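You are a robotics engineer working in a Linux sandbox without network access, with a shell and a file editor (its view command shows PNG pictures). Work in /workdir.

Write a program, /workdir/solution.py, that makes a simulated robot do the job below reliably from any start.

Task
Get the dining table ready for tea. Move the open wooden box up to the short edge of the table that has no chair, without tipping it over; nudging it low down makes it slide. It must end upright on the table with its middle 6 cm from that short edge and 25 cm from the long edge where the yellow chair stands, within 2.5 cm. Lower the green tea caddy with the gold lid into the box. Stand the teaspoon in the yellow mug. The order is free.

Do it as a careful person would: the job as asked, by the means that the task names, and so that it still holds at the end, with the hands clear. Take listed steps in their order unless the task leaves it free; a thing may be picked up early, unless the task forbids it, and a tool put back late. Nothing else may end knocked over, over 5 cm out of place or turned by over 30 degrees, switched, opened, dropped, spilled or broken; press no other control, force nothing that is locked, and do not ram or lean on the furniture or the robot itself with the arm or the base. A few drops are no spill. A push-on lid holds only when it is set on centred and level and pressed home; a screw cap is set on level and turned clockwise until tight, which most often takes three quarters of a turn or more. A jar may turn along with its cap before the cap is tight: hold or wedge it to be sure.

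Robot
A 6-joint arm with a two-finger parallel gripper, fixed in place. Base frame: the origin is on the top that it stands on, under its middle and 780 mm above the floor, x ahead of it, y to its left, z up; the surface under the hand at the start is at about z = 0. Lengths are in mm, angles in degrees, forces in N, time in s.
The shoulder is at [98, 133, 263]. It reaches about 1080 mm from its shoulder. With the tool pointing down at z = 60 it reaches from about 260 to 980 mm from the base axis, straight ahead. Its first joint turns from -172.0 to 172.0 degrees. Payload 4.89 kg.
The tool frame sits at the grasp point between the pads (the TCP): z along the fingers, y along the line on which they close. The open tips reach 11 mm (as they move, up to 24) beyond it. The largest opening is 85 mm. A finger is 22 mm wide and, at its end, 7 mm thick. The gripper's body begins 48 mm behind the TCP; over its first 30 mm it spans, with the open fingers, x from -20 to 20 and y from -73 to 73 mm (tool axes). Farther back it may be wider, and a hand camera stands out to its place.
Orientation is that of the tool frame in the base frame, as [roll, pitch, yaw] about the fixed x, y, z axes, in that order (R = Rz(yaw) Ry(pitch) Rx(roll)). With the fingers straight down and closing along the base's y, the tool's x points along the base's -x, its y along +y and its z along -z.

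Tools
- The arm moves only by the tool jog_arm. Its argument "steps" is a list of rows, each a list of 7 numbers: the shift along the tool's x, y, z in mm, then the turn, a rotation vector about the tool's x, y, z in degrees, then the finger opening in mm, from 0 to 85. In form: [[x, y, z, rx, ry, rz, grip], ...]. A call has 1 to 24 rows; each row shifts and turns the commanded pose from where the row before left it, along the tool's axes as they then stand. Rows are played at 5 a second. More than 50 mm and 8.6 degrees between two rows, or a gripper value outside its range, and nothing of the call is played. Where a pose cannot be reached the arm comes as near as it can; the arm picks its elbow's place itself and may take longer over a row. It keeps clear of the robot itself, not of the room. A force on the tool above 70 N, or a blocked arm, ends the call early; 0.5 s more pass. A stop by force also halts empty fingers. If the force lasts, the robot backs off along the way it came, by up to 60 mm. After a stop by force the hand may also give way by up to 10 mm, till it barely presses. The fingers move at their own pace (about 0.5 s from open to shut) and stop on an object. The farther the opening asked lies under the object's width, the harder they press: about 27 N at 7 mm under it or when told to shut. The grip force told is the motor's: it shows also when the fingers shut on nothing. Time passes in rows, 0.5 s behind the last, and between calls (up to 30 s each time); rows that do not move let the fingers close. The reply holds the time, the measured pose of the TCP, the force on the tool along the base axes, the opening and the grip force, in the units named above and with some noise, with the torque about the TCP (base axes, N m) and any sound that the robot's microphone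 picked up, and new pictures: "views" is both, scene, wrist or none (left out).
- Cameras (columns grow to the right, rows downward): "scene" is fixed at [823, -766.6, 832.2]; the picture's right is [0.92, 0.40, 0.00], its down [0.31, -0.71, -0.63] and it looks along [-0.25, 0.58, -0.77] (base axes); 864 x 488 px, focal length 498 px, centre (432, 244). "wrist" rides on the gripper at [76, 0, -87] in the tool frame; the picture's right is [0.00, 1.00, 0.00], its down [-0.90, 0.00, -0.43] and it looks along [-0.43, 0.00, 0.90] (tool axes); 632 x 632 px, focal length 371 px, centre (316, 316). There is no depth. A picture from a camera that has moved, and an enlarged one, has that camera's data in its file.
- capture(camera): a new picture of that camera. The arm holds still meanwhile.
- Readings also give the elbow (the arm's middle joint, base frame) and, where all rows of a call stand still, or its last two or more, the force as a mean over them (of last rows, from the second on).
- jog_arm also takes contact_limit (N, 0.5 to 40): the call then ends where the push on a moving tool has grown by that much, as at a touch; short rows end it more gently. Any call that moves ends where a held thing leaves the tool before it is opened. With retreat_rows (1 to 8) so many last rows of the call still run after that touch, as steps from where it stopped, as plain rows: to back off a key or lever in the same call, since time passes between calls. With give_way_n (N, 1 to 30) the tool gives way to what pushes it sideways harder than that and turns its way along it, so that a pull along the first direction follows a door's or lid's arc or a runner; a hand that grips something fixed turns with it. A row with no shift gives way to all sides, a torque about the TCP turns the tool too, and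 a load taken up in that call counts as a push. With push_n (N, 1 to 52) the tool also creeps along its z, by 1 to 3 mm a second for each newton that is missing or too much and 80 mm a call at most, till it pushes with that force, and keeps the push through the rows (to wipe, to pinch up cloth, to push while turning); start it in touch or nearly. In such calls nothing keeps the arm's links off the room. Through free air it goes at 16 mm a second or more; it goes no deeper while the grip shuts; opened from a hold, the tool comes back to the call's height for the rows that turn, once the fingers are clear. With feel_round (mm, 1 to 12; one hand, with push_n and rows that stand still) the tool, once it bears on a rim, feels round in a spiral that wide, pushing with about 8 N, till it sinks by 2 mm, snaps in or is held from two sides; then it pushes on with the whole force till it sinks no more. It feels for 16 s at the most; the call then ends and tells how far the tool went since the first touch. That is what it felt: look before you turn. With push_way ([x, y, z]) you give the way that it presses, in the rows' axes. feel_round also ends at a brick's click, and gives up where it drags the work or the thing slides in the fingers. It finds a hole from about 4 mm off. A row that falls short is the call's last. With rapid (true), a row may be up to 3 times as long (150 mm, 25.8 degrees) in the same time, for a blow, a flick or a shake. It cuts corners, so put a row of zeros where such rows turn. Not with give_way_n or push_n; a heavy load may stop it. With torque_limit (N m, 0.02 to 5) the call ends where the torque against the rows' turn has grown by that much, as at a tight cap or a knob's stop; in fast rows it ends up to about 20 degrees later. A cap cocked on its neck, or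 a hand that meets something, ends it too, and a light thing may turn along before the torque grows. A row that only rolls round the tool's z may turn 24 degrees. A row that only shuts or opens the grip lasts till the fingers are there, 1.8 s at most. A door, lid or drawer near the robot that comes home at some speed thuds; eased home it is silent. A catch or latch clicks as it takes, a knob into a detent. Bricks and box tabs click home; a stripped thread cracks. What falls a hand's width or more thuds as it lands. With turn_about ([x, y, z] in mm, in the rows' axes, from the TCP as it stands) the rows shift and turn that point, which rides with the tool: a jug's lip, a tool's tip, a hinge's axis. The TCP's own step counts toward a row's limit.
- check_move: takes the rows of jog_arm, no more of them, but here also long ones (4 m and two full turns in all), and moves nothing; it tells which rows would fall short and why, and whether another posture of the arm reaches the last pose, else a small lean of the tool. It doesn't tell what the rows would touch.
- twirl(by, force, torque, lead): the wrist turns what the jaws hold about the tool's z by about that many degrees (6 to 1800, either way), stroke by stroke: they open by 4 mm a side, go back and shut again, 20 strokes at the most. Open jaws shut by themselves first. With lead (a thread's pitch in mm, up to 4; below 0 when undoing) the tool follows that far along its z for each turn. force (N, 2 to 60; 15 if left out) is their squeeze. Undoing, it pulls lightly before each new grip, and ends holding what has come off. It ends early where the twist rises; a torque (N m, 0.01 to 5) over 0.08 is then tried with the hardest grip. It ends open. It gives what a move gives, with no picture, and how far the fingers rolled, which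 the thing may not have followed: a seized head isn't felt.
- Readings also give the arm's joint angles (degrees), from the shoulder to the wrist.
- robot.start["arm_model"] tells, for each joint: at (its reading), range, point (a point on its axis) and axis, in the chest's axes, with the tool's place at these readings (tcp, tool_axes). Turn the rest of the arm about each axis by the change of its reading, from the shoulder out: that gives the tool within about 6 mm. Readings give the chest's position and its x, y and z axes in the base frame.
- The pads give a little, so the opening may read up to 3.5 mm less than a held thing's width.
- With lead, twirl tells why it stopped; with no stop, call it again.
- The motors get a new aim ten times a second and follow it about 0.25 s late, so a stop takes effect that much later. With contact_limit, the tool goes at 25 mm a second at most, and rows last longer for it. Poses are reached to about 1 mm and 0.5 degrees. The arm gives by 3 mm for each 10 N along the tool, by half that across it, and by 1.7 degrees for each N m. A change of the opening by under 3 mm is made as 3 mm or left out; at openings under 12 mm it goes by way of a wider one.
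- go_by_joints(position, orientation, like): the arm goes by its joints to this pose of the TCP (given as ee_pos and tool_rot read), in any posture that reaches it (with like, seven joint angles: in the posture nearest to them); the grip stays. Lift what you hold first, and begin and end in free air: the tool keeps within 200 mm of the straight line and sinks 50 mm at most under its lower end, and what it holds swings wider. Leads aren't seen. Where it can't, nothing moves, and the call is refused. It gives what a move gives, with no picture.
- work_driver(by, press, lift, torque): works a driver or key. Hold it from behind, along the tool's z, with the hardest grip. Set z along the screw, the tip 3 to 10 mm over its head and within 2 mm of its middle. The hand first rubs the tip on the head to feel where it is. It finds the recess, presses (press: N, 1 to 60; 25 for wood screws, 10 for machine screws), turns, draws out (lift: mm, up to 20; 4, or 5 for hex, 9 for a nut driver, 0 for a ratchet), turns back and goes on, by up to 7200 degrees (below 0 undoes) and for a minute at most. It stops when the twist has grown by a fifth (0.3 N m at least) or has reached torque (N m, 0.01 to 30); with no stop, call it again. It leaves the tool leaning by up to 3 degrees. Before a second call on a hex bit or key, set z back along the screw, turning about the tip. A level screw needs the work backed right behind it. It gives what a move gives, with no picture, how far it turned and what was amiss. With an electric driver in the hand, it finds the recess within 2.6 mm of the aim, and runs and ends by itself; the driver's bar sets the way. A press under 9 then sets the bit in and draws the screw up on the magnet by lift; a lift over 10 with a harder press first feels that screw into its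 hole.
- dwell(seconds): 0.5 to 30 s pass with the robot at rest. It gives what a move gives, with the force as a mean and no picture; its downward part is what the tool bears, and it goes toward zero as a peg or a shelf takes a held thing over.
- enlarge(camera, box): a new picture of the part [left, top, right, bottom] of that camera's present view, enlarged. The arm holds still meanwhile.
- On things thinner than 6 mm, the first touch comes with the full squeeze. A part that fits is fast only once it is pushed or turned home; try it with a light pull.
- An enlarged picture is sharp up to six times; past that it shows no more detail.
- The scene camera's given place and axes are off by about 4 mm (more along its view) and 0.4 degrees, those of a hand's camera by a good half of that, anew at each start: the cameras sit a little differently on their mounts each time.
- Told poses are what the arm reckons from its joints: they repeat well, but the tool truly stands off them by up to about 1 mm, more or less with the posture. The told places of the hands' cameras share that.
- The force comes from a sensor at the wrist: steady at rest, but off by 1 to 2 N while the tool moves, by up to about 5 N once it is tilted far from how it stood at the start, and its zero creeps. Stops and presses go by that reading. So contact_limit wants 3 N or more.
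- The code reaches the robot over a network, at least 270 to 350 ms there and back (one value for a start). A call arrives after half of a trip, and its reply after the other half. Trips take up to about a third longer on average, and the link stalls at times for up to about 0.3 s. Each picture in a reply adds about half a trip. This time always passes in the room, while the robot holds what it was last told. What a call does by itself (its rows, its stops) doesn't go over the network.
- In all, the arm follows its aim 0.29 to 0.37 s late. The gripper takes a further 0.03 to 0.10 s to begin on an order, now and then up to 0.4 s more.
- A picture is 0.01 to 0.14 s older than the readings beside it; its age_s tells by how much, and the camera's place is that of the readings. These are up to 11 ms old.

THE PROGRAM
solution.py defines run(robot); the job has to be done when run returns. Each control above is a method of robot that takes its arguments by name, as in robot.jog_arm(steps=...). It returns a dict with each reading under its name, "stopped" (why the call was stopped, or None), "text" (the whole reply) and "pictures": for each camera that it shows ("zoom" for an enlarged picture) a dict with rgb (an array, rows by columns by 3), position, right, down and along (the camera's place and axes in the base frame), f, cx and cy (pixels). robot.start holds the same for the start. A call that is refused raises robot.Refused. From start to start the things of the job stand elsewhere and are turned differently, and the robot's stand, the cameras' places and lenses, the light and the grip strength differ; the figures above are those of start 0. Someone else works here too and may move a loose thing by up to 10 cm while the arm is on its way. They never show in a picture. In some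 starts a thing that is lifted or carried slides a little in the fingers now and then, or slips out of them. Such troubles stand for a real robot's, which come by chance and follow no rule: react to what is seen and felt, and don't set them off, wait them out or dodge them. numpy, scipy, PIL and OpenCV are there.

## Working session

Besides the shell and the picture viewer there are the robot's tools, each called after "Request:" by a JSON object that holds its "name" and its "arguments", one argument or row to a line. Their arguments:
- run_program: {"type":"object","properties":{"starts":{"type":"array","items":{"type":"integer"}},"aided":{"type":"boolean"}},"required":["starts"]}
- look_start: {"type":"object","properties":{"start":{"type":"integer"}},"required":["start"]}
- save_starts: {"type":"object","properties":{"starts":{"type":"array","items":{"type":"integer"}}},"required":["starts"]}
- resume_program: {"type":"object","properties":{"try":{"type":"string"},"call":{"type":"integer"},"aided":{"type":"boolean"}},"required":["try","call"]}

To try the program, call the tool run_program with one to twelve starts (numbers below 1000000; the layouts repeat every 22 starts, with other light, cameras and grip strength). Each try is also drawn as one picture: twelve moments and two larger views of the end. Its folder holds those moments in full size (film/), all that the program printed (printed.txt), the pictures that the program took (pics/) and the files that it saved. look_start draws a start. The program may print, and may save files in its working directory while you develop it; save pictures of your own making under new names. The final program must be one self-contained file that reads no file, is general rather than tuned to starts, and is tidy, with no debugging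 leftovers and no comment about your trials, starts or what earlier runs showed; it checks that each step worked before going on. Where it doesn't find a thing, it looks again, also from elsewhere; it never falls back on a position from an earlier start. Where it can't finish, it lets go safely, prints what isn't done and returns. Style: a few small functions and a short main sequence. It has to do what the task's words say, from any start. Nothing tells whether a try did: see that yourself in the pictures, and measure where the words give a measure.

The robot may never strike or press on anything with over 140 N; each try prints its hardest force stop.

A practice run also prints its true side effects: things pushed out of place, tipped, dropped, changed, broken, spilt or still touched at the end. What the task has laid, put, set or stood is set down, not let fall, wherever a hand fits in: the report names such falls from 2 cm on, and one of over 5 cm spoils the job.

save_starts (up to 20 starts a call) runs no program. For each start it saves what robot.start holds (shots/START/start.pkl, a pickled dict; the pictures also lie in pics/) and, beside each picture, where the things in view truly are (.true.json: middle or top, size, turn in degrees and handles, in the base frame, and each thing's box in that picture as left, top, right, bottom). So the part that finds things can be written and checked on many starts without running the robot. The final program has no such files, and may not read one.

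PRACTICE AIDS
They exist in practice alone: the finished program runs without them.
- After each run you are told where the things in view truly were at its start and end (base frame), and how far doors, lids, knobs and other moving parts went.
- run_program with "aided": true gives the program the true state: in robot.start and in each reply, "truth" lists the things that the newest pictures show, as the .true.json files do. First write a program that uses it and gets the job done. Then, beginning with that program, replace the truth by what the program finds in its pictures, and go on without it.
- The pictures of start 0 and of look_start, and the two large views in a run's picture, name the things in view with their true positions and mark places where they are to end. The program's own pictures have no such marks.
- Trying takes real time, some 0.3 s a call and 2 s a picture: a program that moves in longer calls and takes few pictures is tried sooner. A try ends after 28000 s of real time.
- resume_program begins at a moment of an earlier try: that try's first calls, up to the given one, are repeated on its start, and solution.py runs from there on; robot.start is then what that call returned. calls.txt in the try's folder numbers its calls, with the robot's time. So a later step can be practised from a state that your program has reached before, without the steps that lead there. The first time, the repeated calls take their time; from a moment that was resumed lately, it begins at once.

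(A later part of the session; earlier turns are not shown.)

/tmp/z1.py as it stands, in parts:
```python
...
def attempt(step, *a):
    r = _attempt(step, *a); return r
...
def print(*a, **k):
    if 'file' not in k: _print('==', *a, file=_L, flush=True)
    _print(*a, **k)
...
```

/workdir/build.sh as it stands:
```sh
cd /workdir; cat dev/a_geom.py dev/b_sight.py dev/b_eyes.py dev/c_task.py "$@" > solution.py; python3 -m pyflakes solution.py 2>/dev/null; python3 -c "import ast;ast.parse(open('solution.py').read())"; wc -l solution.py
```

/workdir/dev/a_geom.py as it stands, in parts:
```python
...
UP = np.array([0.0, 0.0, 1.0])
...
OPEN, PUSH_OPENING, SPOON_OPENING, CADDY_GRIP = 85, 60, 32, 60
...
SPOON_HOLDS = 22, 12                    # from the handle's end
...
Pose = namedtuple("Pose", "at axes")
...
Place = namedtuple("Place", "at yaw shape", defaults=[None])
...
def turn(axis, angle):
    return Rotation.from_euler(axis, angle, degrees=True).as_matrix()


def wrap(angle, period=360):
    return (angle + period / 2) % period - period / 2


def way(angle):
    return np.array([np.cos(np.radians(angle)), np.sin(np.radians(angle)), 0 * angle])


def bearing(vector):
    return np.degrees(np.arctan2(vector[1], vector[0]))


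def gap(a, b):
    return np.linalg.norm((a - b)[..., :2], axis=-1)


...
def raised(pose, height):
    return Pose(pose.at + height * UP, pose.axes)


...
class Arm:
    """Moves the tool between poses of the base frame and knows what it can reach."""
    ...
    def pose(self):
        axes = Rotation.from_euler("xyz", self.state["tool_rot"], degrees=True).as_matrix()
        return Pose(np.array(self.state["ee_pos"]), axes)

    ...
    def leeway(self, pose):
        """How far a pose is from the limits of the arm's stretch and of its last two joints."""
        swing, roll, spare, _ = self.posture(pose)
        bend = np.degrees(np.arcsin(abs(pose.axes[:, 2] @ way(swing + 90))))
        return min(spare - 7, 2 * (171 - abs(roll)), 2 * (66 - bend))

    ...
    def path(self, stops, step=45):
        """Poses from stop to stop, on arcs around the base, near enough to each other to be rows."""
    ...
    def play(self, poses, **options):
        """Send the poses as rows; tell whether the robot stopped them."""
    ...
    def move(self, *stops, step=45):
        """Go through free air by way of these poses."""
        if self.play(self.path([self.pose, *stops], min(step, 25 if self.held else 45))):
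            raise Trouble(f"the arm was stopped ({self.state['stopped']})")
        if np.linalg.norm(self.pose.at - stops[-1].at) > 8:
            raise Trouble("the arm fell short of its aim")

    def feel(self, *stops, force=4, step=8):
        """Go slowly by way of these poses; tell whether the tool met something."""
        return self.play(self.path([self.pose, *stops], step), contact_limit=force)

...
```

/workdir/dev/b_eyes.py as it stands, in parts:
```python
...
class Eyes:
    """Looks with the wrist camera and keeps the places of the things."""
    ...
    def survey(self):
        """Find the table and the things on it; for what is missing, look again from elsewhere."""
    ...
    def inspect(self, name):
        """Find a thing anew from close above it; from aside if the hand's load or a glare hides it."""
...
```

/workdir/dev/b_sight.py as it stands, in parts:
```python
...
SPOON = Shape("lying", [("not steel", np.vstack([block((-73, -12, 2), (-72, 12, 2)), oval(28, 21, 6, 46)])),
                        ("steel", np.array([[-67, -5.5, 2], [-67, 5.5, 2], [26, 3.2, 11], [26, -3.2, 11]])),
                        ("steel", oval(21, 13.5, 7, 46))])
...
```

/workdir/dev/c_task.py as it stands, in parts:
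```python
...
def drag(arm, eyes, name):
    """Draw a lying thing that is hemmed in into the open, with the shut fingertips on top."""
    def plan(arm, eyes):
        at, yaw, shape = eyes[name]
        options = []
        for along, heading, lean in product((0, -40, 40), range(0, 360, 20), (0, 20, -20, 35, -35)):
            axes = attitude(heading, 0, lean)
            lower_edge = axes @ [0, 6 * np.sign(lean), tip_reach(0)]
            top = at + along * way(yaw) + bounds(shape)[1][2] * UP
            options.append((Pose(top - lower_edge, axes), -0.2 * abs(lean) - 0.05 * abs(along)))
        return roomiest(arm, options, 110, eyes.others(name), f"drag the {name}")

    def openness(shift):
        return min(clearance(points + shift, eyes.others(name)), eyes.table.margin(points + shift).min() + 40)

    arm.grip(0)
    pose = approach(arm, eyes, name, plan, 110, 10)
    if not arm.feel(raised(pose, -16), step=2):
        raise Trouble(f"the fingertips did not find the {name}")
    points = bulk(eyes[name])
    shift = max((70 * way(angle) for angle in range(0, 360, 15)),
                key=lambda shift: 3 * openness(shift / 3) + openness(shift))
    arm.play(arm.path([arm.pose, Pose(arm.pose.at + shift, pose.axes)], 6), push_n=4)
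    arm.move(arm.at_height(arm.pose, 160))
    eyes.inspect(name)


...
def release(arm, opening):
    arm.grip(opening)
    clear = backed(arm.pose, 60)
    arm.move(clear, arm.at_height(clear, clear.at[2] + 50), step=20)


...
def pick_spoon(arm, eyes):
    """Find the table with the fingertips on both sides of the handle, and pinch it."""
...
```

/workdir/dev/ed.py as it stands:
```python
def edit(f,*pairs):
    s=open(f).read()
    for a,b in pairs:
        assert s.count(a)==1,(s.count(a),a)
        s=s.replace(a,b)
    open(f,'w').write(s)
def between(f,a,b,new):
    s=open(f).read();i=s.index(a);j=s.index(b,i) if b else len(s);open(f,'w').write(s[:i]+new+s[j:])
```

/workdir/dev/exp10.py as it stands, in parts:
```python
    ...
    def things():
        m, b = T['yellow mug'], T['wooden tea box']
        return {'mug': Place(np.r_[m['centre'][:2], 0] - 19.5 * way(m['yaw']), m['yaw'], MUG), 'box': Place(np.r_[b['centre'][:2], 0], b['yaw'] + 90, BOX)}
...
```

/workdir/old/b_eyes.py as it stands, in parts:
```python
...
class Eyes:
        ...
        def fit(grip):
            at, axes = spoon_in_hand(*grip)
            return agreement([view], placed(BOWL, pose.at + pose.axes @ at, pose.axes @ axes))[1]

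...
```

Request:
{"name": "resume_program", "arguments": {
  "try": "runs/056_start6019",
  "call": 27,
  "aided": true
}}

```text
start 6019: the program ran to its end; ended at 175 s after 41 calls; force stops 0; side effects: none; picture: runs/058_start6019/film.png
truly, at the start (base frame, mm): wooden tea box middle [534.0, -590.0, 43.0], turned -45.0 degrees; dining table top [364.0, 74.0, 0.0], turned -46.0 degrees; green tea caddy middle [432.0, -499.0, 48.0], turned 124.0 degrees; teaspoon middle [645.0, -191.0, 6.0], turned 177.0 degrees; yellow mug middle [883.0, -62.0, 46.0], turned -45.0 degrees; green tea caddy lid middle [432.0, -499.0, 100.0], turned to -0.0 degrees (shut 0.0, open 110.0)
truly, at the end (base frame, mm): wooden tea box middle [534.0, -590.0, 43.0], turned -45.0 degrees; dining table top [364.0, 74.0, 0.0], turned -46.0 degrees; green tea caddy middle [432.0, -499.0, 48.0], turned 124.0 degrees; teaspoon middle [884.0, -50.0, 63.0], turned -99.0 degrees; yellow mug middle [883.0, -62.0, 46.0], turned -45.0 degrees; green tea caddy lid middle [432.0, -499.0, 100.0], turned to -0.0 degrees (shut 0.0, open 110.0)
truly, parts that move: green tea caddy lid turns from 0 (shut) to 110 (open) degrees: -0 at the start, -0 to -0 on the way, -0 at the end
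The table is ready for tea.
```

```bash
cd /workdir && cat > dev/z_drag.py <<'EOF'
def run(robot):
    global product
    arm = Arm(robot); eyes = Eyes(robot, arm); eyes.survey()
    _product = product
    for along, lean in ((0, 0), (-40, 20), (40, 35), (0, 35), (-40, 0), (40, 0), (-40, 35), (0, 20)):
        def product(*a):
            if len(a) == 3 and isinstance(a[0], tuple) and a[0] == (0, -40, 40): return _product((along,), a[1], (lean, -lean))
            return _product(*a)
        before = eyes['spoon']
        ok = attempt(drag, arm, eyes, 'spoon')
        if not ok: attempt(let_go, arm, eyes)
        print('drag', along, lean, ok, before.at.round(), '->', eyes['spoon'].at.round(), round(gap(before.at, eyes['spoon'].at)), 'turned', round(wrap(eyes['spoon'].yaw - before.yaw)))
EOF
cat dev/z_log.py dev/z_drag.py > /tmp/z1.py; sh build.sh /tmp/z1.py
```

```text
1221 solution.py
```

Request:
{"name": "resume_program", "arguments": {
  "try": "runs/056_start6019",
  "call": 27,
  "aided": true
}}

```text
start 6019: the program ran to its end; ended at 386 s after 114 calls; force stops 0; side effects: none; picture: runs/059_start6019/film.png
truly, at the start (base frame, mm): wooden tea box middle [534.0, -590.0, 43.0], turned -45.0 degrees; dining table top [364.0, 74.0, 0.0], turned -46.0 degrees; green tea caddy middle [432.0, -499.0, 48.0], turned 124.0 degrees; teaspoon middle [645.0, -191.0, 6.0], turned 177.0 degrees; yellow mug middle [883.0, -62.0, 46.0], turned -45.0 degrees; green tea caddy lid middle [432.0, -499.0, 100.0], turned to -0.0 degrees (shut 0.0, open 110.0)
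truly, at the end (base frame, mm): wooden tea box middle [534.0, -590.0, 43.0], turned -45.0 degrees; dining table top [364.0, 74.0, 0.0], turned -46.0 degrees; green tea caddy middle [432.0, -499.0, 48.0], turned 124.0 degrees; teaspoon middle [473.0, -96.0, 4.0], turned 47.0 degrees; yellow mug middle [883.0, -62.0, 46.0], turned -45.0 degrees; coaster middle [333.0, 55.0, 4.0], turned -45.0 degrees; green tea caddy lid middle [432.0, -499.0, 100.0], turned to -0.0 degrees (shut 0.0, open 110.0)
truly, parts that move: green tea caddy lid turns from 0 (shut) to 110 (open) degrees: -0 at the start, -0 to -0 on the way, -0 at the end
drag 0 0 True [ 829. -100.    0.] -> [ 796. -159.    0.] 68 turned 1
drag -40 20 True [ 796. -159.    0.] -> [ 749. -207.    0.] 67 turned 1
drag 40 35 True [ 749. -207.    0.] -> [ 690. -238.    0.] 67 turned 0
drag 0 35 True [ 690. -238.    0.] -> [ 624. -220.    0.] 68 turned -1
drag -40 0 True [ 624. -220.    0.] -> [ 575. -171.    0.] 69 turned 0
drag 40 0 True [ 575. -171.    0.] -> [ 508. -152.    0.] 69 turned -1
drag -40 35 True [ 508. -152.    0.] -> [ 495. -129.    0.] 27 turned -2
drag 0 20 True [ 495. -129.    0.] -> [473. -96.   0.] 39 turned 1
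```

Request:
{"name": "run_program", "arguments": {
  "starts": [3],
  "aided": true
}}

```text
start 3: the program ran to its end; ended at 288 s after 100 calls; force stops 0; side effects: none; picture: runs/060_start3/film.png
truly, at the start (base frame, mm): wooden tea box middle [460.0, -544.0, 43.0], turned -45.0 degrees; dining table top [293.0, 74.0, 0.0], turned -47.0 degrees; green tea caddy middle [301.0, -496.0, 48.0], turned -10.0 degrees; teaspoon middle [589.0, -274.0, 6.0], turned -66.0 degrees; yellow mug middle [812.0, -63.0, 46.0], turned -45.0 degrees; green tea caddy lid middle [301.0, -497.0, 100.0], turned to -0.0 degrees (shut 0.0, open 110.0)
truly, at the end (base frame, mm): wooden tea box middle [460.0, -544.0, 43.0], turned -45.0 degrees; dining table top [293.0, 74.0, 0.0], turned -47.0 degrees; green tea caddy middle [301.0, -496.0, 48.0], turned -10.0 degrees; teaspoon middle [325.0, -53.0, 6.0], turned -65.0 degrees; yellow mug middle [812.0, -63.0, 46.0], turned -45.0 degrees; coaster middle [258.0, 63.0, 4.0], turned -45.0 degrees
truly, parts that move: green tea caddy lid turns from 0 (shut) to 110 (open) degrees: -0 at the start, -0 to -0 on the way, -0 at the end
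drag 0 0 True [ 588. -275.    0.] -> [ 574. -217.    0.] 60 turned 1
drag -40 20 True [ 574. -217.    0.] -> [ 516. -182.    0.] 68 turned 0
drag 40 35 True [ 516. -182.    0.] -> [ 451. -163.    0.] 68 turned 0
drag 0 35 True [ 451. -163.    0.] -> [ 439. -151.    0.] 17 turned -1
drag -40 0 True [ 439. -151.    0.] -> [ 393. -105.    0.] 66 turned 0
drag 40 0 True [ 393. -105.    0.] -> [333. -71.   0.] 68 turned 0
drag -40 35 True [333. -71.   0.] -> [326. -56.   0.] 16 turned 0
drag 0 20 True [326. -56.   0.] -> [325. -54.   0.] 3 turned -1
```

```bash
cd /workdir && grep -h -B1 "push\|!!" runs/059_start6019/log.txt runs/060_start3/log.txt | grep -v "^--" | sed 's/; wrist_torque.*//; s/tool_rot[^;]*;//' | cut -c1-220
```

```text
    feel True left [ 0.2 -0.3 10. ] F[0.1, -0.6, 1.0] w0.0
   push [830.3 -99.6  29. ] -> [ 795.3 -160.2   29. ] axes [-0.  0. -1.] [0.5  0.87 0.  ] | clock: 154.1 ; ee_pos: [796.0, -160.0, 28.7] ;  contact_force: [0.7, 1.7, 5.9] 
    feel True left [ 0.3 -0.   8. ] F[-1.1, -0.5, 1.0] w0.0
   push [ 770.2 -135.1   27.6] -> [ 720.7 -184.6   27.6] axes [-0.01  0.34 -0.94] [ 1.    0.   -0.01] | clock: 184.6 ; ee_pos: [722.1, -182.4, 26.6] ;  contact_force: [1.6, 1.7, 8.6] 
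    feel True left [ 0.7 -0.6 14.8] F[-2.5, -0.6, -0.1] w0.0
   push [ 782.7 -242.9   32.9] -> [ 722.1 -277.9   32.9] axes [ 0.    0.57 -0.82] [1. 0. 0.] | clock: 217.6 ; ee_pos: [723.8, -275.0, 32.9] ;  contact_force: [1.3, 1.4, 10.5] 
    feel True left [ 0.6 -0.6  8.8] F[-3.2, -0.1, 0.4] w0.0
   push [ 693.5 -247.    26.9] -> [ 625.9 -228.9   26.9] axes [-0.    0.58 -0.82] [1.   0.01 0.  ] | clock: 251.0 ; ee_pos: [625.9, -228.2, 26.8] ;  contact_force: [-1.4, -1.2, 2.6] 
    feel True left [ 0.6 -0.5  8.8] F[-1.0, -0.8, 0.8] w0.0
   push [ 598.  -193.7   27.8] -> [ 548.5 -144.2   27.8] axes [-0.    0.01 -1.  ] [ 1.  0. -0.] | clock: 282.6 ; ee_pos: [548.6, -144.8, 27.6] ;  contact_force: [1.1, -1.0, 2.5] 
    feel True left [ 0.9 -0.3 15.5] F[0.1, -0.5, 1.1] w0.0
   push [ 608.7 -197.9   34.5] -> [ 541.1 -179.8   34.5] axes [ 0. -0. -1.] [1. 0. 0.] | clock: 311.5 ; ee_pos: [541.3, -180.0, 34.4] ;  contact_force: [2.4, -0.5, 4.6] 
    feel True left [ 0.4 -0.   7.5] F[-2.9, -1.0, 0.6] w0.0
   push [ 482.4 -133.7   25.6] -> [447.4 -73.1  25.6] axes [-0.    0.57 -0.82] [ 1.  0. -0.] | clock: 343.4 ; ee_pos: [447.2, -72.4, 25.0] ;  contact_force: [-2.6, -1.0, -0.4] 
    feel True left [-0.2  0.4  8.6] F[-1.5, -0.2, 0.7] w0.0
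   push [ 498.1 -130.2   28.2] -> [463.1 -69.6  28.2] axes [-0.    0.34 -0.94] [1. 0. 0.] | clock: 376.8 ; ee_pos: [463.6, -68.4, 25.3] ;  contact_force: [-1.5, -1.0, -0.1] 
    feel True left [ 0.6  0.2 15.8] F[-0.1, 0.6, 1.4] w0.0
   push [ 590.  -275.6   34.8] -> [ 571.9 -208.    34.8] axes [-0.01  0.01 -1.  ] [ 1.   -0.   -0.01] | clock: 55.5 ; ee_pos: [571.8, -207.8, 34.7] ;  contact_force: [0.1, -0.5, 3.6] 
    feel True left [-0.4 -0.1 11. ] F[0.5, 0.2, 0.8] w0.0
   push [ 537.3 -236.2   30.6] -> [ 476.7 -201.2   30.6] axes [ 0.    0.34 -0.94] [1. 0. 0.] | clock: 87.0 ; ee_pos: [477.2, -200.9, 30.6] ;  contact_force: [0.6, -0.8, 0.6] 
    feel True left [-0.8 -0.8 11.8] F[0.8, -0.1, -0.7] w0.0
   push [ 551.  -171.8   29.9] -> [ 483.4 -153.7   29.9] axes [-0.    0.57 -0.82] [ 1. -0. -0.] | clock: 120.2 ; ee_pos: [484.4, -152.3, 30.0] ;  contact_force: [2.8, -0.7, 1.9] 
    feel True left [ 0.3  0.1 14.8] F[0.6, 0.4, 0.4] w0.0
   push [ 450.1 -170.4   32.9] -> [ 400.6 -120.9   32.9] axes [ 0.    0.57 -0.82] [1. 0. 0.] | clock: 153.8 ; ee_pos: [400.1, -115.0, 23.7] ;  contact_force: [0.6, -0.3, -2.0] 
    feel True left [ 0.2 -0.9 11.8] F[-0.8, 0.2, 2.3] w0.0
   push [ 402.3 -170.5   30.8] -> [ 352.8 -121.    30.8] axes [-0. -0. -1.] [ 1.  0. -0.] | clock: 185.9 ; ee_pos: [353.3, -121.8, 30.4] ;  contact_force: [1.0, -1.8, 5.4] 
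    feel True left [ 0.2 -0.  12.7] F[0.0, -0.1, 1.5] w0.0
   push [429.  -86.8  31.7] -> [368.4 -51.8  31.7] axes [ 0.01  0.   -1.  ] [1.   0.   0.01] | clock: 215.4 ; ee_pos: [368.4, -52.6, 31.8] ;  contact_force: [1.5, -0.7, 3.5] 
    feel True left [ 0.6 -0.5 11. ] F[0.6, -0.4, -0.3] w0.0
   !! out of reach, approached as far as the arm can: row 12 (row 12: the arm would meet the robot's body; short by 2.0 mm and 0.0 degrees) [266. -36.  22.] [-145.   -0.    0.] [-70.  18.   0. 159. 144.  79. 106.] aim [2
   push [296.8 -95.6  29.1] -> [261.8 -35.   29.1] axes [ 0.    0.57 -0.82] [ 1. -0.  0.] | clock: 247.2 ; ee_pos: [266.2, -35.7, 22.2] ;  contact_force: [0.6, -0.5, -1.6] 
    feel True left [-0.2 -0.3 15.2] F[0.1, -0.3, 0.5] w0.0
   !! out of reach, approached as far as the arm can: row 12 (row 12: the arm would meet the robot's body; short by 4.0 mm and 0.0 degrees) [296.  -3.  28.] [-160.    0.   20.] [-46.  13.   0. 160. 155.  82. 113.] aim [2
   push [326.3 -58.1  34.8] -> [291.3   2.5  34.8] axes [-0.12  0.32 -0.94] [0.94 0.34 0.  ] | clock: 279.4 ; ee_pos: [296.5, -3.0, 28.4] ;  contact_force: [1.5, -4.0, 7.2] 
```

```bash
cd /workdir && python3 - <<'EOF'
import sys; sys.path.insert(0,'dev')
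from ed import edit
edit('dev/c_task.py',
('''    arm.play(arm.path([arm.pose, Pose(arm.pose.at + shift, pose.axes)], 6), push_n=4)
''','''    arm.play(arm.path([arm.pose, Pose(arm.pose.at + shift, pose.axes)], 6),
             push_n=6, push_way=(-UP @ pose.axes).tolist())
'''))
EOF
sed -i 's/((0, 0), (-40, 20), (40, 35), (0, 35), (-40, 0), (40, 0), (-40, 35), (0, 20))/((0, 35), (-40, 35), (0, 20), (40, 35), (0, 0))/' dev/z_drag.py
cat dev/z_log.py dev/z_drag.py > /tmp/z1.py; sh build.sh /tmp/z1.py
```

```text
1222 solution.py
```

Request:
{"name": "run_program", "arguments": {
  "starts": [3,13],
  "aided": true
}}

```text
start 3: the program ran to its end; ended at 197 s after 69 calls; force stops 0; side effects: none; picture: runs/061_start3/film.png
truly, at the start (base frame, mm): wooden tea box middle [460.0, -544.0, 43.0], turned -45.0 degrees; dining table top [293.0, 74.0, 0.0], turned -47.0 degrees; green tea caddy middle [301.0, -496.0, 48.0], turned -10.0 degrees; teaspoon middle [589.0, -274.0, 6.0], turned -66.0 degrees; yellow mug middle [812.0, -63.0, 46.0], turned -45.0 degrees; green tea caddy lid middle [301.0, -497.0, 100.0], turned to -0.0 degrees (shut 0.0, open 110.0)
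truly, at the end (base frame, mm): wooden tea box middle [460.0, -544.0, 43.0], turned -45.0 degrees; dining table top [293.0, 74.0, 0.0], turned -47.0 degrees; green tea caddy middle [301.0, -496.0, 48.0], turned -10.0 degrees; teaspoon middle [356.0, -69.0, 6.0], turned -62.0 degrees; yellow mug middle [812.0, -63.0, 46.0], turned -45.0 degrees; coaster middle [262.0, 54.0, 4.0], turned -45.0 degrees; green tea caddy lid middle [301.0, -497.0, 100.0], turned to -0.0 degrees (shut 0.0, open 110.0)
truly, parts that move: green tea caddy lid turns from 0 (shut) to 110 (open) degrees: -0 at the start, -0 to -0 on the way, -0 at the end
drag 0 35 True [ 590. -275.    0.] -> [ 573. -211.    0.] 66 turned -2
drag -40 35 True [ 573. -211.    0.] -> [ 507. -192.    0.] 69 turned 0
drag 0 20 True [ 507. -192.    0.] -> [ 448. -159.    0.] 67 turned -1
drag 40 35 True [ 448. -159.    0.] -> [ 388. -126.    0.] 69 turned 0
drag 0 0 True [ 388. -126.    0.] -> [356. -71.   0.] 64 turned 5

start 13: the program ran to its end; ended at 197 s after 71 calls; force stops 0; side effects: none; picture: runs/061_start13/film.png
truly, at the start (base frame, mm): wooden tea box middle [534.0, -590.0, 43.0], turned -45.0 degrees; dining table top [364.0, 74.0, 0.0], turned -46.0 degrees; green tea caddy middle [432.0, -499.0, 48.0], turned 124.0 degrees; teaspoon middle [645.0, -191.0, 6.0], turned 177.0 degrees; yellow mug middle [883.0, -62.0, 46.0], turned -45.0 degrees; green tea caddy lid middle [432.0, -499.0, 100.0], turned to -0.0 degrees (shut 0.0, open 110.0)
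truly, at the end (base frame, mm): wooden tea box middle [534.0, -590.0, 43.0], turned -45.0 degrees; dining table top [364.0, 74.0, 0.0], turned -46.0 degrees; green tea caddy middle [432.0, -499.0, 48.0], turned 124.0 degrees; teaspoon middle [420.0, 30.0, 6.0], turned 165.0 degrees; yellow mug middle [883.0, -62.0, 46.0], turned -45.0 degrees; coaster middle [333.0, 55.0, 4.0], turned -45.0 degrees
truly, parts that move: green tea caddy lid turns from 0 (shut) to 110 (open) degrees: -0 at the start, -0 to -0 on the way, -0 at the end
drag 0 35 True [ 644. -192.    0.] -> [ 579. -175.    0.] 67 turned -13
drag -40 35 True [ 579. -175.    0.] -> [ 520. -142.    0.] 67 turned 0
drag 0 20 True [ 520. -142.    0.] -> [502. -79.   0.] 66 turned 0
drag 40 35 True [502. -79.   0.] -> [454. -31.   0.] 68 turned 1
drag 0 0 True [454. -31.   0.] -> [420.  28.   0.] 68 turned -1
```

```bash
cd /workdir && cat > dev/z_pinch.py <<'EOF'
STEPS = STEPS[:1]
_product = product
_run = run
def run(robot):
    global product
    k = int(abs(robot.start['pictures']['wrist']['rgb'].sum())) % 4
    hold, tilts = [(12, (40,)), (22, (40,)), (12, (40,)), (12, (10,))][k]
    def product(*a):
        if len(a) == 3 and a[0] is SPOON_HOLDS: return _product((hold,), tilts, a[2])
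        return _product(*a)
    print('variant', hold, tilts)
    _run(robot)
EOF
cat dev/z_log.py dev/z_pinch.py > /tmp/z1.py; sh build.sh /tmp/z1.py
```

```text
1222 solution.py
```

Request:
{"name": "run_program", "arguments": {
  "starts": [0,2,4,6,8,10,12,14],
  "aided": true
}}

```text
start 0: the program ran to its end; ended at 172 s after 69 calls; force stops 0; side effects: none; picture: runs/062_start0/film.png
truly, at the start (base frame, mm): wooden tea box middle [588.0, -522.0, 43.0], turned -45.0 degrees; dining table top [329.0, 39.0, 0.0], turned -47.0 degrees; green tea caddy middle [473.0, -334.0, 48.0], turned 128.0 degrees; teaspoon middle [839.0, -362.0, 6.0], turned 162.0 degrees; yellow mug middle [848.0, -98.0, 46.0], turned -45.0 degrees; green tea caddy lid middle [473.0, -334.0, 100.0], turned to -0.0 degrees (shut 0.0, open 110.0); coaster middle [298.0, 19.0, 4.0], turned -45.0 degrees
truly, at the end (base frame, mm): wooden tea box middle [588.0, -522.0, 43.0], turned -45.0 degrees; dining table top [329.0, 39.0, 0.0], turned -47.0 degrees; green tea caddy middle [473.0, -334.0, 48.0], turned 128.0 degrees; teaspoon middle [852.0, -87.0, 64.0], turned 83.0 degrees; yellow mug middle [848.0, -98.0, 46.0], turned -45.0 degrees; green tea caddy lid middle [473.0, -334.0, 100.0], turned to -0.0 degrees (shut 0.0, open 110.0)
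truly, parts that move: green tea caddy lid turns from 0 (shut) to 110 (open) degrees: -0 at the start, -0 to -0 on the way, -0 at the end
variant 22 (40,)
Trouble: the spoon slipped out of the fingers.
The table is ready for tea.

start 2: the program ran to its end; ended at 124 s after 49 calls; force stops 0; side effects: none; picture: runs/062_start2/film.png
truly, at the start (base frame, mm): wooden tea box middle [625.0, -469.0, 43.0], turned -45.0 degrees; dining table top [293.0, 74.0, 0.0], turned -46.0 degrees; green tea caddy middle [385.0, -479.0, 48.0], turned -128.0 degrees; teaspoon middle [782.0, -314.0, 6.0], turned -173.0 degrees; yellow mug middle [812.0, -62.0, 46.0], turned -45.0 degrees
truly, at the end (base frame, mm): wooden tea box middle [625.0, -469.0, 43.0], turned -45.0 degrees; dining table top [293.0, 74.0, 0.0], turned -46.0 degrees; green tea caddy middle [385.0, -479.0, 48.0], turned -128.0 degrees; teaspoon middle [817.0, -48.0, 65.0], turned 79.0 degrees; yellow mug middle [812.0, -62.0, 46.0], turned -45.0 degrees; green tea caddy lid middle [384.0, -479.0, 100.0], turned to -0.0 degrees (shut 0.0, open 110.0)
truly, parts that move: green tea caddy lid turns from 0 (shut) to 110 (open) degrees: -0 at the start, -0 to -0 on the way, -0 at the end
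variant 12 (40,)
The table is ready for tea.

start 4: the program ran to its end; ended at 102 s after 41 calls; force stops 0; side effects: none; picture: runs/062_start4/film.png
truly, at the start (base frame, mm): wooden tea box middle [619.0, -409.0, 43.0], turned -45.0 degrees; green tea caddy middle [360.0, -572.0, 48.0], turned -145.0 degrees; teaspoon middle [883.0, -324.0, 6.0], turned -114.0 degrees; yellow mug middle [848.0, -98.0, 46.0], turned -45.0 degrees; green tea caddy lid middle [359.0, -572.0, 100.0], turned to -0.0 degrees (shut 0.0, open 110.0)
truly, at the end (base frame, mm): wooden tea box middle [619.0, -409.0, 43.0], turned -45.0 degrees; green tea caddy middle [360.0, -572.0, 48.0], turned -145.0 degrees; teaspoon middle [842.0, -86.0, 59.0], turned 81.0 degrees; yellow mug middle [848.0, -98.0, 46.0], turned -45.0 degrees; green tea caddy lid middle [359.0, -572.0, 100.0], turned to -0.0 degrees (shut 0.0, open 110.0)
truly, parts that move: green tea caddy lid turns from 0 (shut) to 110 (open) degrees: -0 at the start, -0 to -0 on the way, -0 at the end
variant 12 (40,)
The table is ready for tea.

start 6: the program ran to its end; ended at 117 s after 47 calls; force stops 0; side effects: none; picture: runs/062_start6/film.png
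truly, at the start (base frame, mm): wooden tea box middle [493.0, -579.0, 43.0], turned -45.0 degrees; dining table top [364.0, 4.0, 0.0], turned -46.0 degrees; green tea caddy middle [311.0, -589.0, 48.0], turned 150.0 degrees; teaspoon middle [729.0, -425.0, 6.0], turned 94.0 degrees; yellow mug middle [883.0, -133.0, 46.0], turned -45.0 degrees; coaster middle [333.0, -16.0, 4.0], turned -45.0 degrees
truly, at the end (base frame, mm): wooden tea box middle [493.0, -579.0, 43.0], turned -45.0 degrees; green tea caddy middle [311.0, -589.0, 48.0], turned 150.0 degrees; teaspoon middle [886.0, -124.0, 64.0], turned 82.0 degrees; yellow mug middle [883.0, -133.0, 46.0], turned -45.0 degrees; green tea caddy lid middle [311.0, -588.0, 100.0], turned to -0.0 degrees (shut 0.0, open 110.0)
truly, parts that move: green tea caddy lid turns from 0 (shut) to 110 (open) degrees: -0 at the start, -0 to -0 on the way, -0 at the end
variant 12 (10,)
The table is ready for tea.

start 8: the program ran to its end; ended at 176 s after 69 calls; force stops 0; side effects: none; picture: runs/062_start8/film.png
truly, at the start (base frame, mm): wooden tea box middle [651.0, -325.0, 43.0], turned -45.0 degrees; dining table top [293.0, 74.0, 0.0], turned -47.0 degrees; green tea caddy middle [382.0, -376.0, 48.0], turned -102.0 degrees; teaspoon middle [962.0, -139.0, 6.0], turned -41.0 degrees; yellow mug middle [812.0, -63.0, 46.0], turned -45.0 degrees; green tea caddy lid middle [381.0, -376.0, 100.0], turned to -0.0 degrees (shut 0.0, open 110.0)
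truly, at the end (base frame, mm): wooden tea box middle [651.0, -325.0, 43.0], turned -45.0 degrees; dining table top [293.0, 74.0, 0.0], turned -47.0 degrees; green tea caddy middle [382.0, -376.0, 48.0], turned -102.0 degrees; teaspoon middle [819.0, -50.0, 67.0], turned 52.0 degrees; yellow mug middle [812.0, -63.0, 46.0], turned -45.0 degrees; green tea caddy lid middle [381.0, -376.0, 100.0], turned to -0.0 degrees (shut 0.0, open 110.0)
truly, parts that move: green tea caddy lid turns from 0 (shut) to 110 (open) degrees: -0 at the start, -0 to -0 on the way, -0 at the end
variant 12 (10,)
Trouble: the spoon slipped out of the fingers.
The table is ready for tea.

start 10: the program ran to its end; ended at 96 s after 39 calls; force stops 0; side effects: none; picture: runs/062_start10/film.png
truly, at the start (base frame, mm): wooden tea box middle [687.0, -481.0, 43.0], turned -45.0 degrees; dining table top [329.0, 39.0, 0.0], turned -46.0 degrees; green tea caddy middle [306.0, -540.0, 48.0], turned 70.0 degrees; teaspoon middle [701.0, -275.0, 6.0], turned 103.0 degrees; yellow mug middle [848.0, -98.0, 46.0], turned -45.0 degrees
truly, at the end (base frame, mm): wooden tea box middle [687.0, -481.0, 43.0], turned -45.0 degrees; dining table top [329.0, 39.0, 0.0], turned -46.0 degrees; green tea caddy middle [306.0, -540.0, 48.0], turned 70.0 degrees; green tea caddy lid middle [306.0, -540.0, 100.0], turned to -0.0 degrees (shut 0.0, open 110.0)
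truly, parts that move: green tea caddy lid turns from 0 (shut) to 110 (open) degrees: -0 at the start, -0 to -0 on the way, -0 at the end
variant 12 (40,)
The table is ready for tea.

start 12: the program ran to its end; ended at 106 s after 41 calls; force stops 0; side effects: none; picture: runs/062_start12/film.png
truly, at the start (base frame, mm): wooden tea box middle [697.0, -374.0, 43.0], turned -45.0 degrees; dining table top [329.0, 110.0, 0.0], turned -46.0 degrees; green tea caddy middle [393.0, -230.0, 48.0], turned -32.0 degrees; teaspoon middle [927.0, -167.0, 6.0], turned -102.0 degrees; yellow mug middle [848.0, -27.0, 46.0], turned -45.0 degrees; green tea caddy lid middle [392.0, -230.0, 100.0], turned to -0.0 degrees (shut 0.0, open 110.0)
truly, at the end (base frame, mm): wooden tea box middle [697.0, -374.0, 43.0], turned -45.0 degrees; green tea caddy middle [393.0, -230.0, 48.0], turned -32.0 degrees; teaspoon middle [850.0, -12.0, 65.0], turned 42.0 degrees; yellow mug middle [848.0, -27.0, 46.0], turned -45.0 degrees; green tea caddy lid middle [392.0, -230.0, 100.0], turned to -0.0 degrees (shut 0.0, open 110.0)
truly, parts that move: green tea caddy lid turns from 0 (shut) to 110 (open) degrees: -0 at the start, -0 to -0 on the way, -0 at the end
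variant 22 (40,)
The table is ready for tea.

start 14: the program ran to its end; ended at 299 s after 125 calls; force stops 0; side effects: none; picture: runs/062_start14/film.png
truly, at the start (base frame, mm): wooden tea box middle [536.0, -387.0, 43.0], turned -45.0 degrees; dining table top [364.0, 4.0, 0.0], turned -46.0 degrees; green tea caddy middle [490.0, -712.0, 48.0], turned -88.0 degrees; teaspoon middle [638.0, -122.0, 6.0], turned 59.0 degrees; yellow mug middle [883.0, -133.0, 46.0], turned -45.0 degrees; coaster middle [333.0, -16.0, 4.0], turned -45.0 degrees
truly, at the end (base frame, mm): wooden tea box middle [536.0, -387.0, 43.0], turned -45.0 degrees; dining table top [364.0, 4.0, 0.0], turned -46.0 degrees; green tea caddy middle [490.0, -712.0, 48.0], turned -88.0 degrees; teaspoon middle [885.0, -122.0, 65.0], turned 125.0 degrees; yellow mug middle [883.0, -133.0, 46.0], turned -45.0 degrees; green tea caddy lid middle [490.0, -712.0, 100.0], turned to -0.0 degrees (shut 0.0, open 110.0)
truly, parts that move: green tea caddy lid turns from 0 (shut) to 110 (open) degrees: -0 at the start, -0 to -0 on the way, -0 at the end
variant 22 (40,)
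Trouble: the spoon slipped out of the fingers.
Trouble: the spoon slipped out of the fingers.
Trouble: the spoon slipped out of the fingers.
The table is ready for tea.
```

```bash
cd /workdir && for s in 0 8 14; do for r in runs/*_start$s; do echo "$r: $(grep -c 'slip\|slid' $r/printed.txt)"; done | tr '\n' ' '; echo; done; grep -n "teaspoon" runs/062_start10/log.txt | tail -2 | cut -c1-200; grep -v "survey\|find" runs/062_start14/log.txt | cut -c1-170
```

```text
runs/003_start0: 0 runs/008_start0: 0 runs/018_start0: 0 runs/025_start0: 0 runs/062_start0: 1 
runs/007_start8: 0 runs/009_start8: 0 runs/014_start8: 0 runs/018_start8: 0 runs/062_start8: 1 
runs/008_start14: 0 runs/014_start14: 0 runs/062_start14: 3 
23:v10 stayed mug<persist 70 [848 -87 161] 11.5 [teaspoon [845.0, -86.0, 95.0] y84.0 t70]
26:v11 look_down<persist 80 [866 -89 259] 31.6 [teaspoon [853.0, -87.0, 65.0] y83.0 t63]
== variant 22 (40,)
v06 look_down<persist 39 [ 900 -126  260] 85.1
v07 stayed spoon<persist 45 [ 682 -149  134] 31.4
    stayed True [ 637.7 -122.1] 149.4 lying
    feel False left [ 0.3  1.2 -0.3] F[4.0, -2.5, 0.2] w31.4
v08 stayed spoon<persist 53 [ 682 -147   38] 31.4
    stayed True [ 637.  -121.2] 149.4 lying
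    feel True left [ 0.8 -0.1  6.4] F[3.4, -2.6, 0.4] w31.8
    lift spoon from [ 683. -148.   26.] m361 to [ 682. -148.   66.] m362
   !! heard: thud [ 682. -148.  173.] [-180.  -40.  150.] [-26.  50.   0.  57.  67.  88.   3.] aim [ 878. -120.  241.] [ 0.49 -0.07 -0.87] [-0.86  0.13 -0.5 ]
== Trouble: the spoon slipped out of the fingers.
v14 look_down<persist 104 [ 902 -126  259] 85.1
    floor_pattern 0.016
v15 look_down<persist 106 [ 899 -123  260] 85.1
    floor_pattern 0.019
v16 stayed spoon<persist 112 [ 700 -158  135] 32.6
    stayed True [ 655.3 -131.3] 149.8 lying
    feel False left [ 0.1 -0.4 -0.7] F[3.8, -2.5, -0.5] w32.6
v17 stayed spoon<persist 120 [ 700 -158   38] 32.6
    stayed True [ 654.4 -130.3] 150.0 lying
    feel True left [-0.3 -0.1  6.4] F[3.6, -2.6, 0.4] w32.6
    lift spoon from [ 699. -157.   26.] m355 to [ 699. -157.   66.] m355
   !! heard: thud [ 699. -157.  156.] [-180.  -40.  150.] [-26.  54.   0.  52.  66.  88.   3.] aim [ 878. -119.  240.] [ 0.49 -0.07 -0.87] [-0.86  0.13 -0.5 ]
== Trouble: the spoon slipped out of the fingers.
v23 look_down<persist 172 [ 900 -125  258] 85.1
    floor_pattern 0.017
v24 look_down<persist 175 [ 899 -123  260] 85.1
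    floor_pattern 0.020
v25 stayed spoon<persist 181 [ 742 -184  136] 31.8
    stayed True [ 698.5 -156.5] 149.7 lying
    feel False left [ 0.5 -0.2 -0.4] F[3.4, -2.7, 0.3] w31.8
v26 stayed spoon<persist 188 [ 743 -183   38] 31.8
    stayed True [ 697.6 -155.3] 149.8 lying
    feel True left [ 0.6 -0.   6.4] F[3.7, -2.5, 0.3] w31.8
== Trouble: the spoon slipped out of the fingers.
v32 look_down<persist 238 [ 901 -124  259] 85.1
    floor_pattern 0.019
v33 look_down<persist 241 [ 898 -123  260] 85.1
    floor_pattern 0.023
v34 stayed spoon<persist 246 [ 750 -190  134] 31.4
    stayed True [ 706.  -161.2] 147.6 lying
    feel False left [-0.   0.2 -0.2] F[3.8, -2.1, 0.2] w31.4
v35 stayed spoon<persist 254 [ 749 -188   38] 31.4
    stayed True [ 705.5 -160.4] 147.7 lying
    feel True left [ 0.4 -0.3  6.6] F[3.8, -2.2, 0.8] w31.4
    lift spoon from [ 750. -189.   26.] m298 to [ 750. -189.   66.] m298
v36 stayed mug<persist 267 [ 878 -118  240] 10.7 [teaspoon [879.0, -118.0, 185.0] y82.0 t70]
    stayed True [ 867.7 -118.8] -46.0 upright
    feel False left [ 0.1 -0.  -0.5] F[-2.3, 2.8, 0.9] w10.7
v37 stayed mug<persist 274 [ 877 -120  153] 10.7 [teaspoon [878.0, -120.0, 98.0] y82.0 t70]
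    stayed True [ 867.3 -119.2] -45.7 upright
    feel True left [ 0.8 -0.1 19.7] F[-2.2, 2.4, 1.3] w10.7
v38 look_down<persist 285 [ 897 -123  260] 31.4 [teaspoon [885.0, -122.0, 65.0] y125.0 t73]
    floor_pattern 0.141
v39 look_down<review 287 [ 899 -124  260] 31.4
    floor_pattern 0.140
v40 look_down<review 294 [ 504 -742  261] 31.4
v41 look_down<review 299 [ 556 -407  260] 31.4
== The table is ready for tea.
```

```bash
cd /workdir && cat > dev/z_pinch2.py <<'EOF'
_product = product
def run(robot):
    global product
    arm = Arm(robot); eyes = Eyes(robot, arm); eyes.survey()
    for hold, tilt in ((22, 30), (22, 40), (12, 30), (12, 40), (22, 10), (12, 10), (22, 30), (22, 40)):
        def product(*a):
            if len(a) == 3 and a[0] is SPOON_HOLDS: return _product((hold,), (tilt,), a[2])
            return _product(*a)
        try:
            pick_spoon(arm, eyes); w = arm.width
            o = arm.held.origin
            arm.move(raised(o, 200)); 
            p = Pose(o.at + 200 * UP, o.axes @ turn('y', -50))
            if arm.leeway(p) > 0: arm.move(p)
            r = robot.capture(camera='wrist'); t = [t for t in r['truth'] if t['name'] == 'teaspoon']
            at, axes = arm.pose; exp = at + axes @ arm.held.fit.at + axes @ arm.held.fit.axes @ [0, 0, 6]
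            msg = f"held w{w} -> {arm.width} off {((np.array(t[0]['centre']) - exp) @ axes).round(0) if t else None}"
            arm.move(raised(o, 200), raised(o, 12)); arm.feel(raised(o, -3), step=2); release(arm, SPOON_OPENING)
            eyes.things['spoon'] = Place((o.at + o.axes @ [0, 0, 0]) * [1, 1, 0] + 45 * way(bearing(o.axes[:, 0])), bearing(o.axes[:, 0]), SPOON)
            eyes.inspect('spoon')
        except Trouble as e:
            msg = str(e); attempt(let_go, arm, eyes); eyes.spoon_was_taken = False; eyes.survey()
        print(hold, tilt, msg)
EOF
cat dev/z_log.py dev/z_pinch2.py > /tmp/z1.py; sh build.sh /tmp/z1.py
```

```text
1233 solution.py
```

Request:
{"name": "run_program", "arguments": {
  "starts": [0,14,4],
  "aided": true
}}

```text
start 0: the program ran to its end; ended at 407 s after 172 calls; force stops 0; side effects: none; picture: runs/063_start0/film.png
truly, at the start (base frame, mm): wooden tea box middle [588.0, -522.0, 43.0], turned -45.0 degrees; dining table top [329.0, 39.0, 0.0], turned -47.0 degrees; green tea caddy middle [473.0, -334.0, 48.0], turned 128.0 degrees; teaspoon middle [839.0, -362.0, 6.0], turned 162.0 degrees; yellow mug middle [848.0, -98.0, 46.0], turned -45.0 degrees; green tea caddy lid middle [473.0, -334.0, 100.0], turned to -0.0 degrees (shut 0.0, open 110.0); coaster middle [298.0, 19.0, 4.0], turned -45.0 degrees
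truly, at the end (base frame, mm): wooden tea box middle [588.0, -522.0, 43.0], turned -45.0 degrees; dining table top [329.0, 39.0, 0.0], turned -47.0 degrees; green tea caddy middle [473.0, -334.0, 48.0], turned 128.0 degrees; teaspoon middle [772.0, -286.0, 6.0], turned 161.0 degrees; yellow mug middle [848.0, -98.0, 46.0], turned -45.0 degrees; push-in bottle stopper middle [177.0, 672.0, 306.0], turned -45.0 degrees
truly, parts that move: green tea caddy lid turns from 0 (shut) to 110 (open) degrees: -0 at the start, -0 to -0 on the way, -0 at the end
22 30 held w10.7 -> 10.7 off [ 0.  0. -0.]
22 40 held w10.7 -> 10.7 off [0. 1. 0.]
12 30 held w11.6 -> 11.6 off [ 1.  1. -0.]
12 40 held w11.6 -> 11.6 off [ 1.  1. -1.]
22 10 held w10.7 -> 10.7 off [ 1.  1. -0.]
12 10 the spoon slipped out of the fingers
22 30 the spoon slipped out of the fingers
22 40 there is no room to pinch the spoon

start 14: the program ran to its end; ended at 433 s after 187 calls; force stops 0; side effects: none; picture: runs/063_start14/film.png
truly, at the start (base frame, mm): wooden tea box middle [536.0, -387.0, 43.0], turned -45.0 degrees; dining table top [364.0, 4.0, 0.0], turned -46.0 degrees; green tea caddy middle [490.0, -712.0, 48.0], turned -88.0 degrees; teaspoon middle [638.0, -122.0, 6.0], turned 59.0 degrees; yellow mug middle [883.0, -133.0, 46.0], turned -45.0 degrees; coaster middle [333.0, -16.0, 4.0], turned -45.0 degrees
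truly, at the end (base frame, mm): wooden tea box middle [536.0, -387.0, 43.0], turned -45.0 degrees; dining table top [364.0, 4.0, 0.0], turned -46.0 degrees; green tea caddy middle [490.0, -712.0, 48.0], turned -88.0 degrees; teaspoon middle [702.0, -104.0, 6.0], turned 25.0 degrees; yellow mug middle [883.0, -133.0, 46.0], turned -45.0 degrees; push-in bottle stopper middle [212.0, 636.0, 306.0], turned -45.0 degrees; glass water bottle middle [212.0, 636.0, 149.0], turned -45.0 degrees
22 30 the spoon slipped out of the fingers
22 40 held w10.7 -> 10.7 off [-1.  0. -1.]
12 30 the spoon slipped out of the fingers
12 40 held w11.5 -> 11.5 off [-1. -0. -1.]
22 10 held w10.4 -> 10.4 off [-3.  1. -0.]
12 10 held w11.1 -> 11.1 off [-3.  0. -1.]
22 30 the spoon slipped out of the fingers
22 40 the spoon slipped out of the fingers

start 4: the program ran to its end; ended at 446 s after 166 calls; force stops 0; side effects: none; picture: runs/063_start4/film.png
truly, at the start (base frame, mm): wooden tea box middle [619.0, -409.0, 43.0], turned -45.0 degrees; green tea caddy middle [360.0, -572.0, 48.0], turned -145.0 degrees; teaspoon middle [883.0, -324.0, 6.0], turned -114.0 degrees; yellow mug middle [848.0, -98.0, 46.0], turned -45.0 degrees; green tea caddy lid middle [359.0, -572.0, 100.0], turned to -0.0 degrees (shut 0.0, open 110.0)
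truly, at the end (base frame, mm): wooden tea box middle [619.0, -409.0, 43.0], turned -45.0 degrees; green tea caddy middle [360.0, -572.0, 48.0], turned -145.0 degrees; teaspoon middle [886.0, -325.0, 6.0], turned -106.0 degrees; yellow mug middle [848.0, -98.0, 46.0], turned -45.0 degrees
truly, parts that move: green tea caddy lid turns from 0 (shut) to 110 (open) degrees: -0 at the start, -0 to -0 on the way, -0 at the end
22 30 held w10.4 -> 10.4 off [-4.  1. -2.]
22 40 held w10.4 -> 10.4 off [-3.  0. -4.]
12 30 held w11.2 -> 11.2 off [-5.  0. -3.]
12 40 held w11.2 -> 11.2 off [-3.  1. -3.]
22 10 held w10.4 -> 10.4 off [-3. -0. -0.]
12 10 held w11.2 -> 11.2 off [-3. -0. -0.]
22 30 held w10.4 -> 10.4 off [-4.  0. -3.]
22 40 held w10.4 -> 10.8 off [-3.  1. -2.]
```

```bash
cd /workdir && sh build.sh dev/z_log.py
```

```text
1210 solution.py
```

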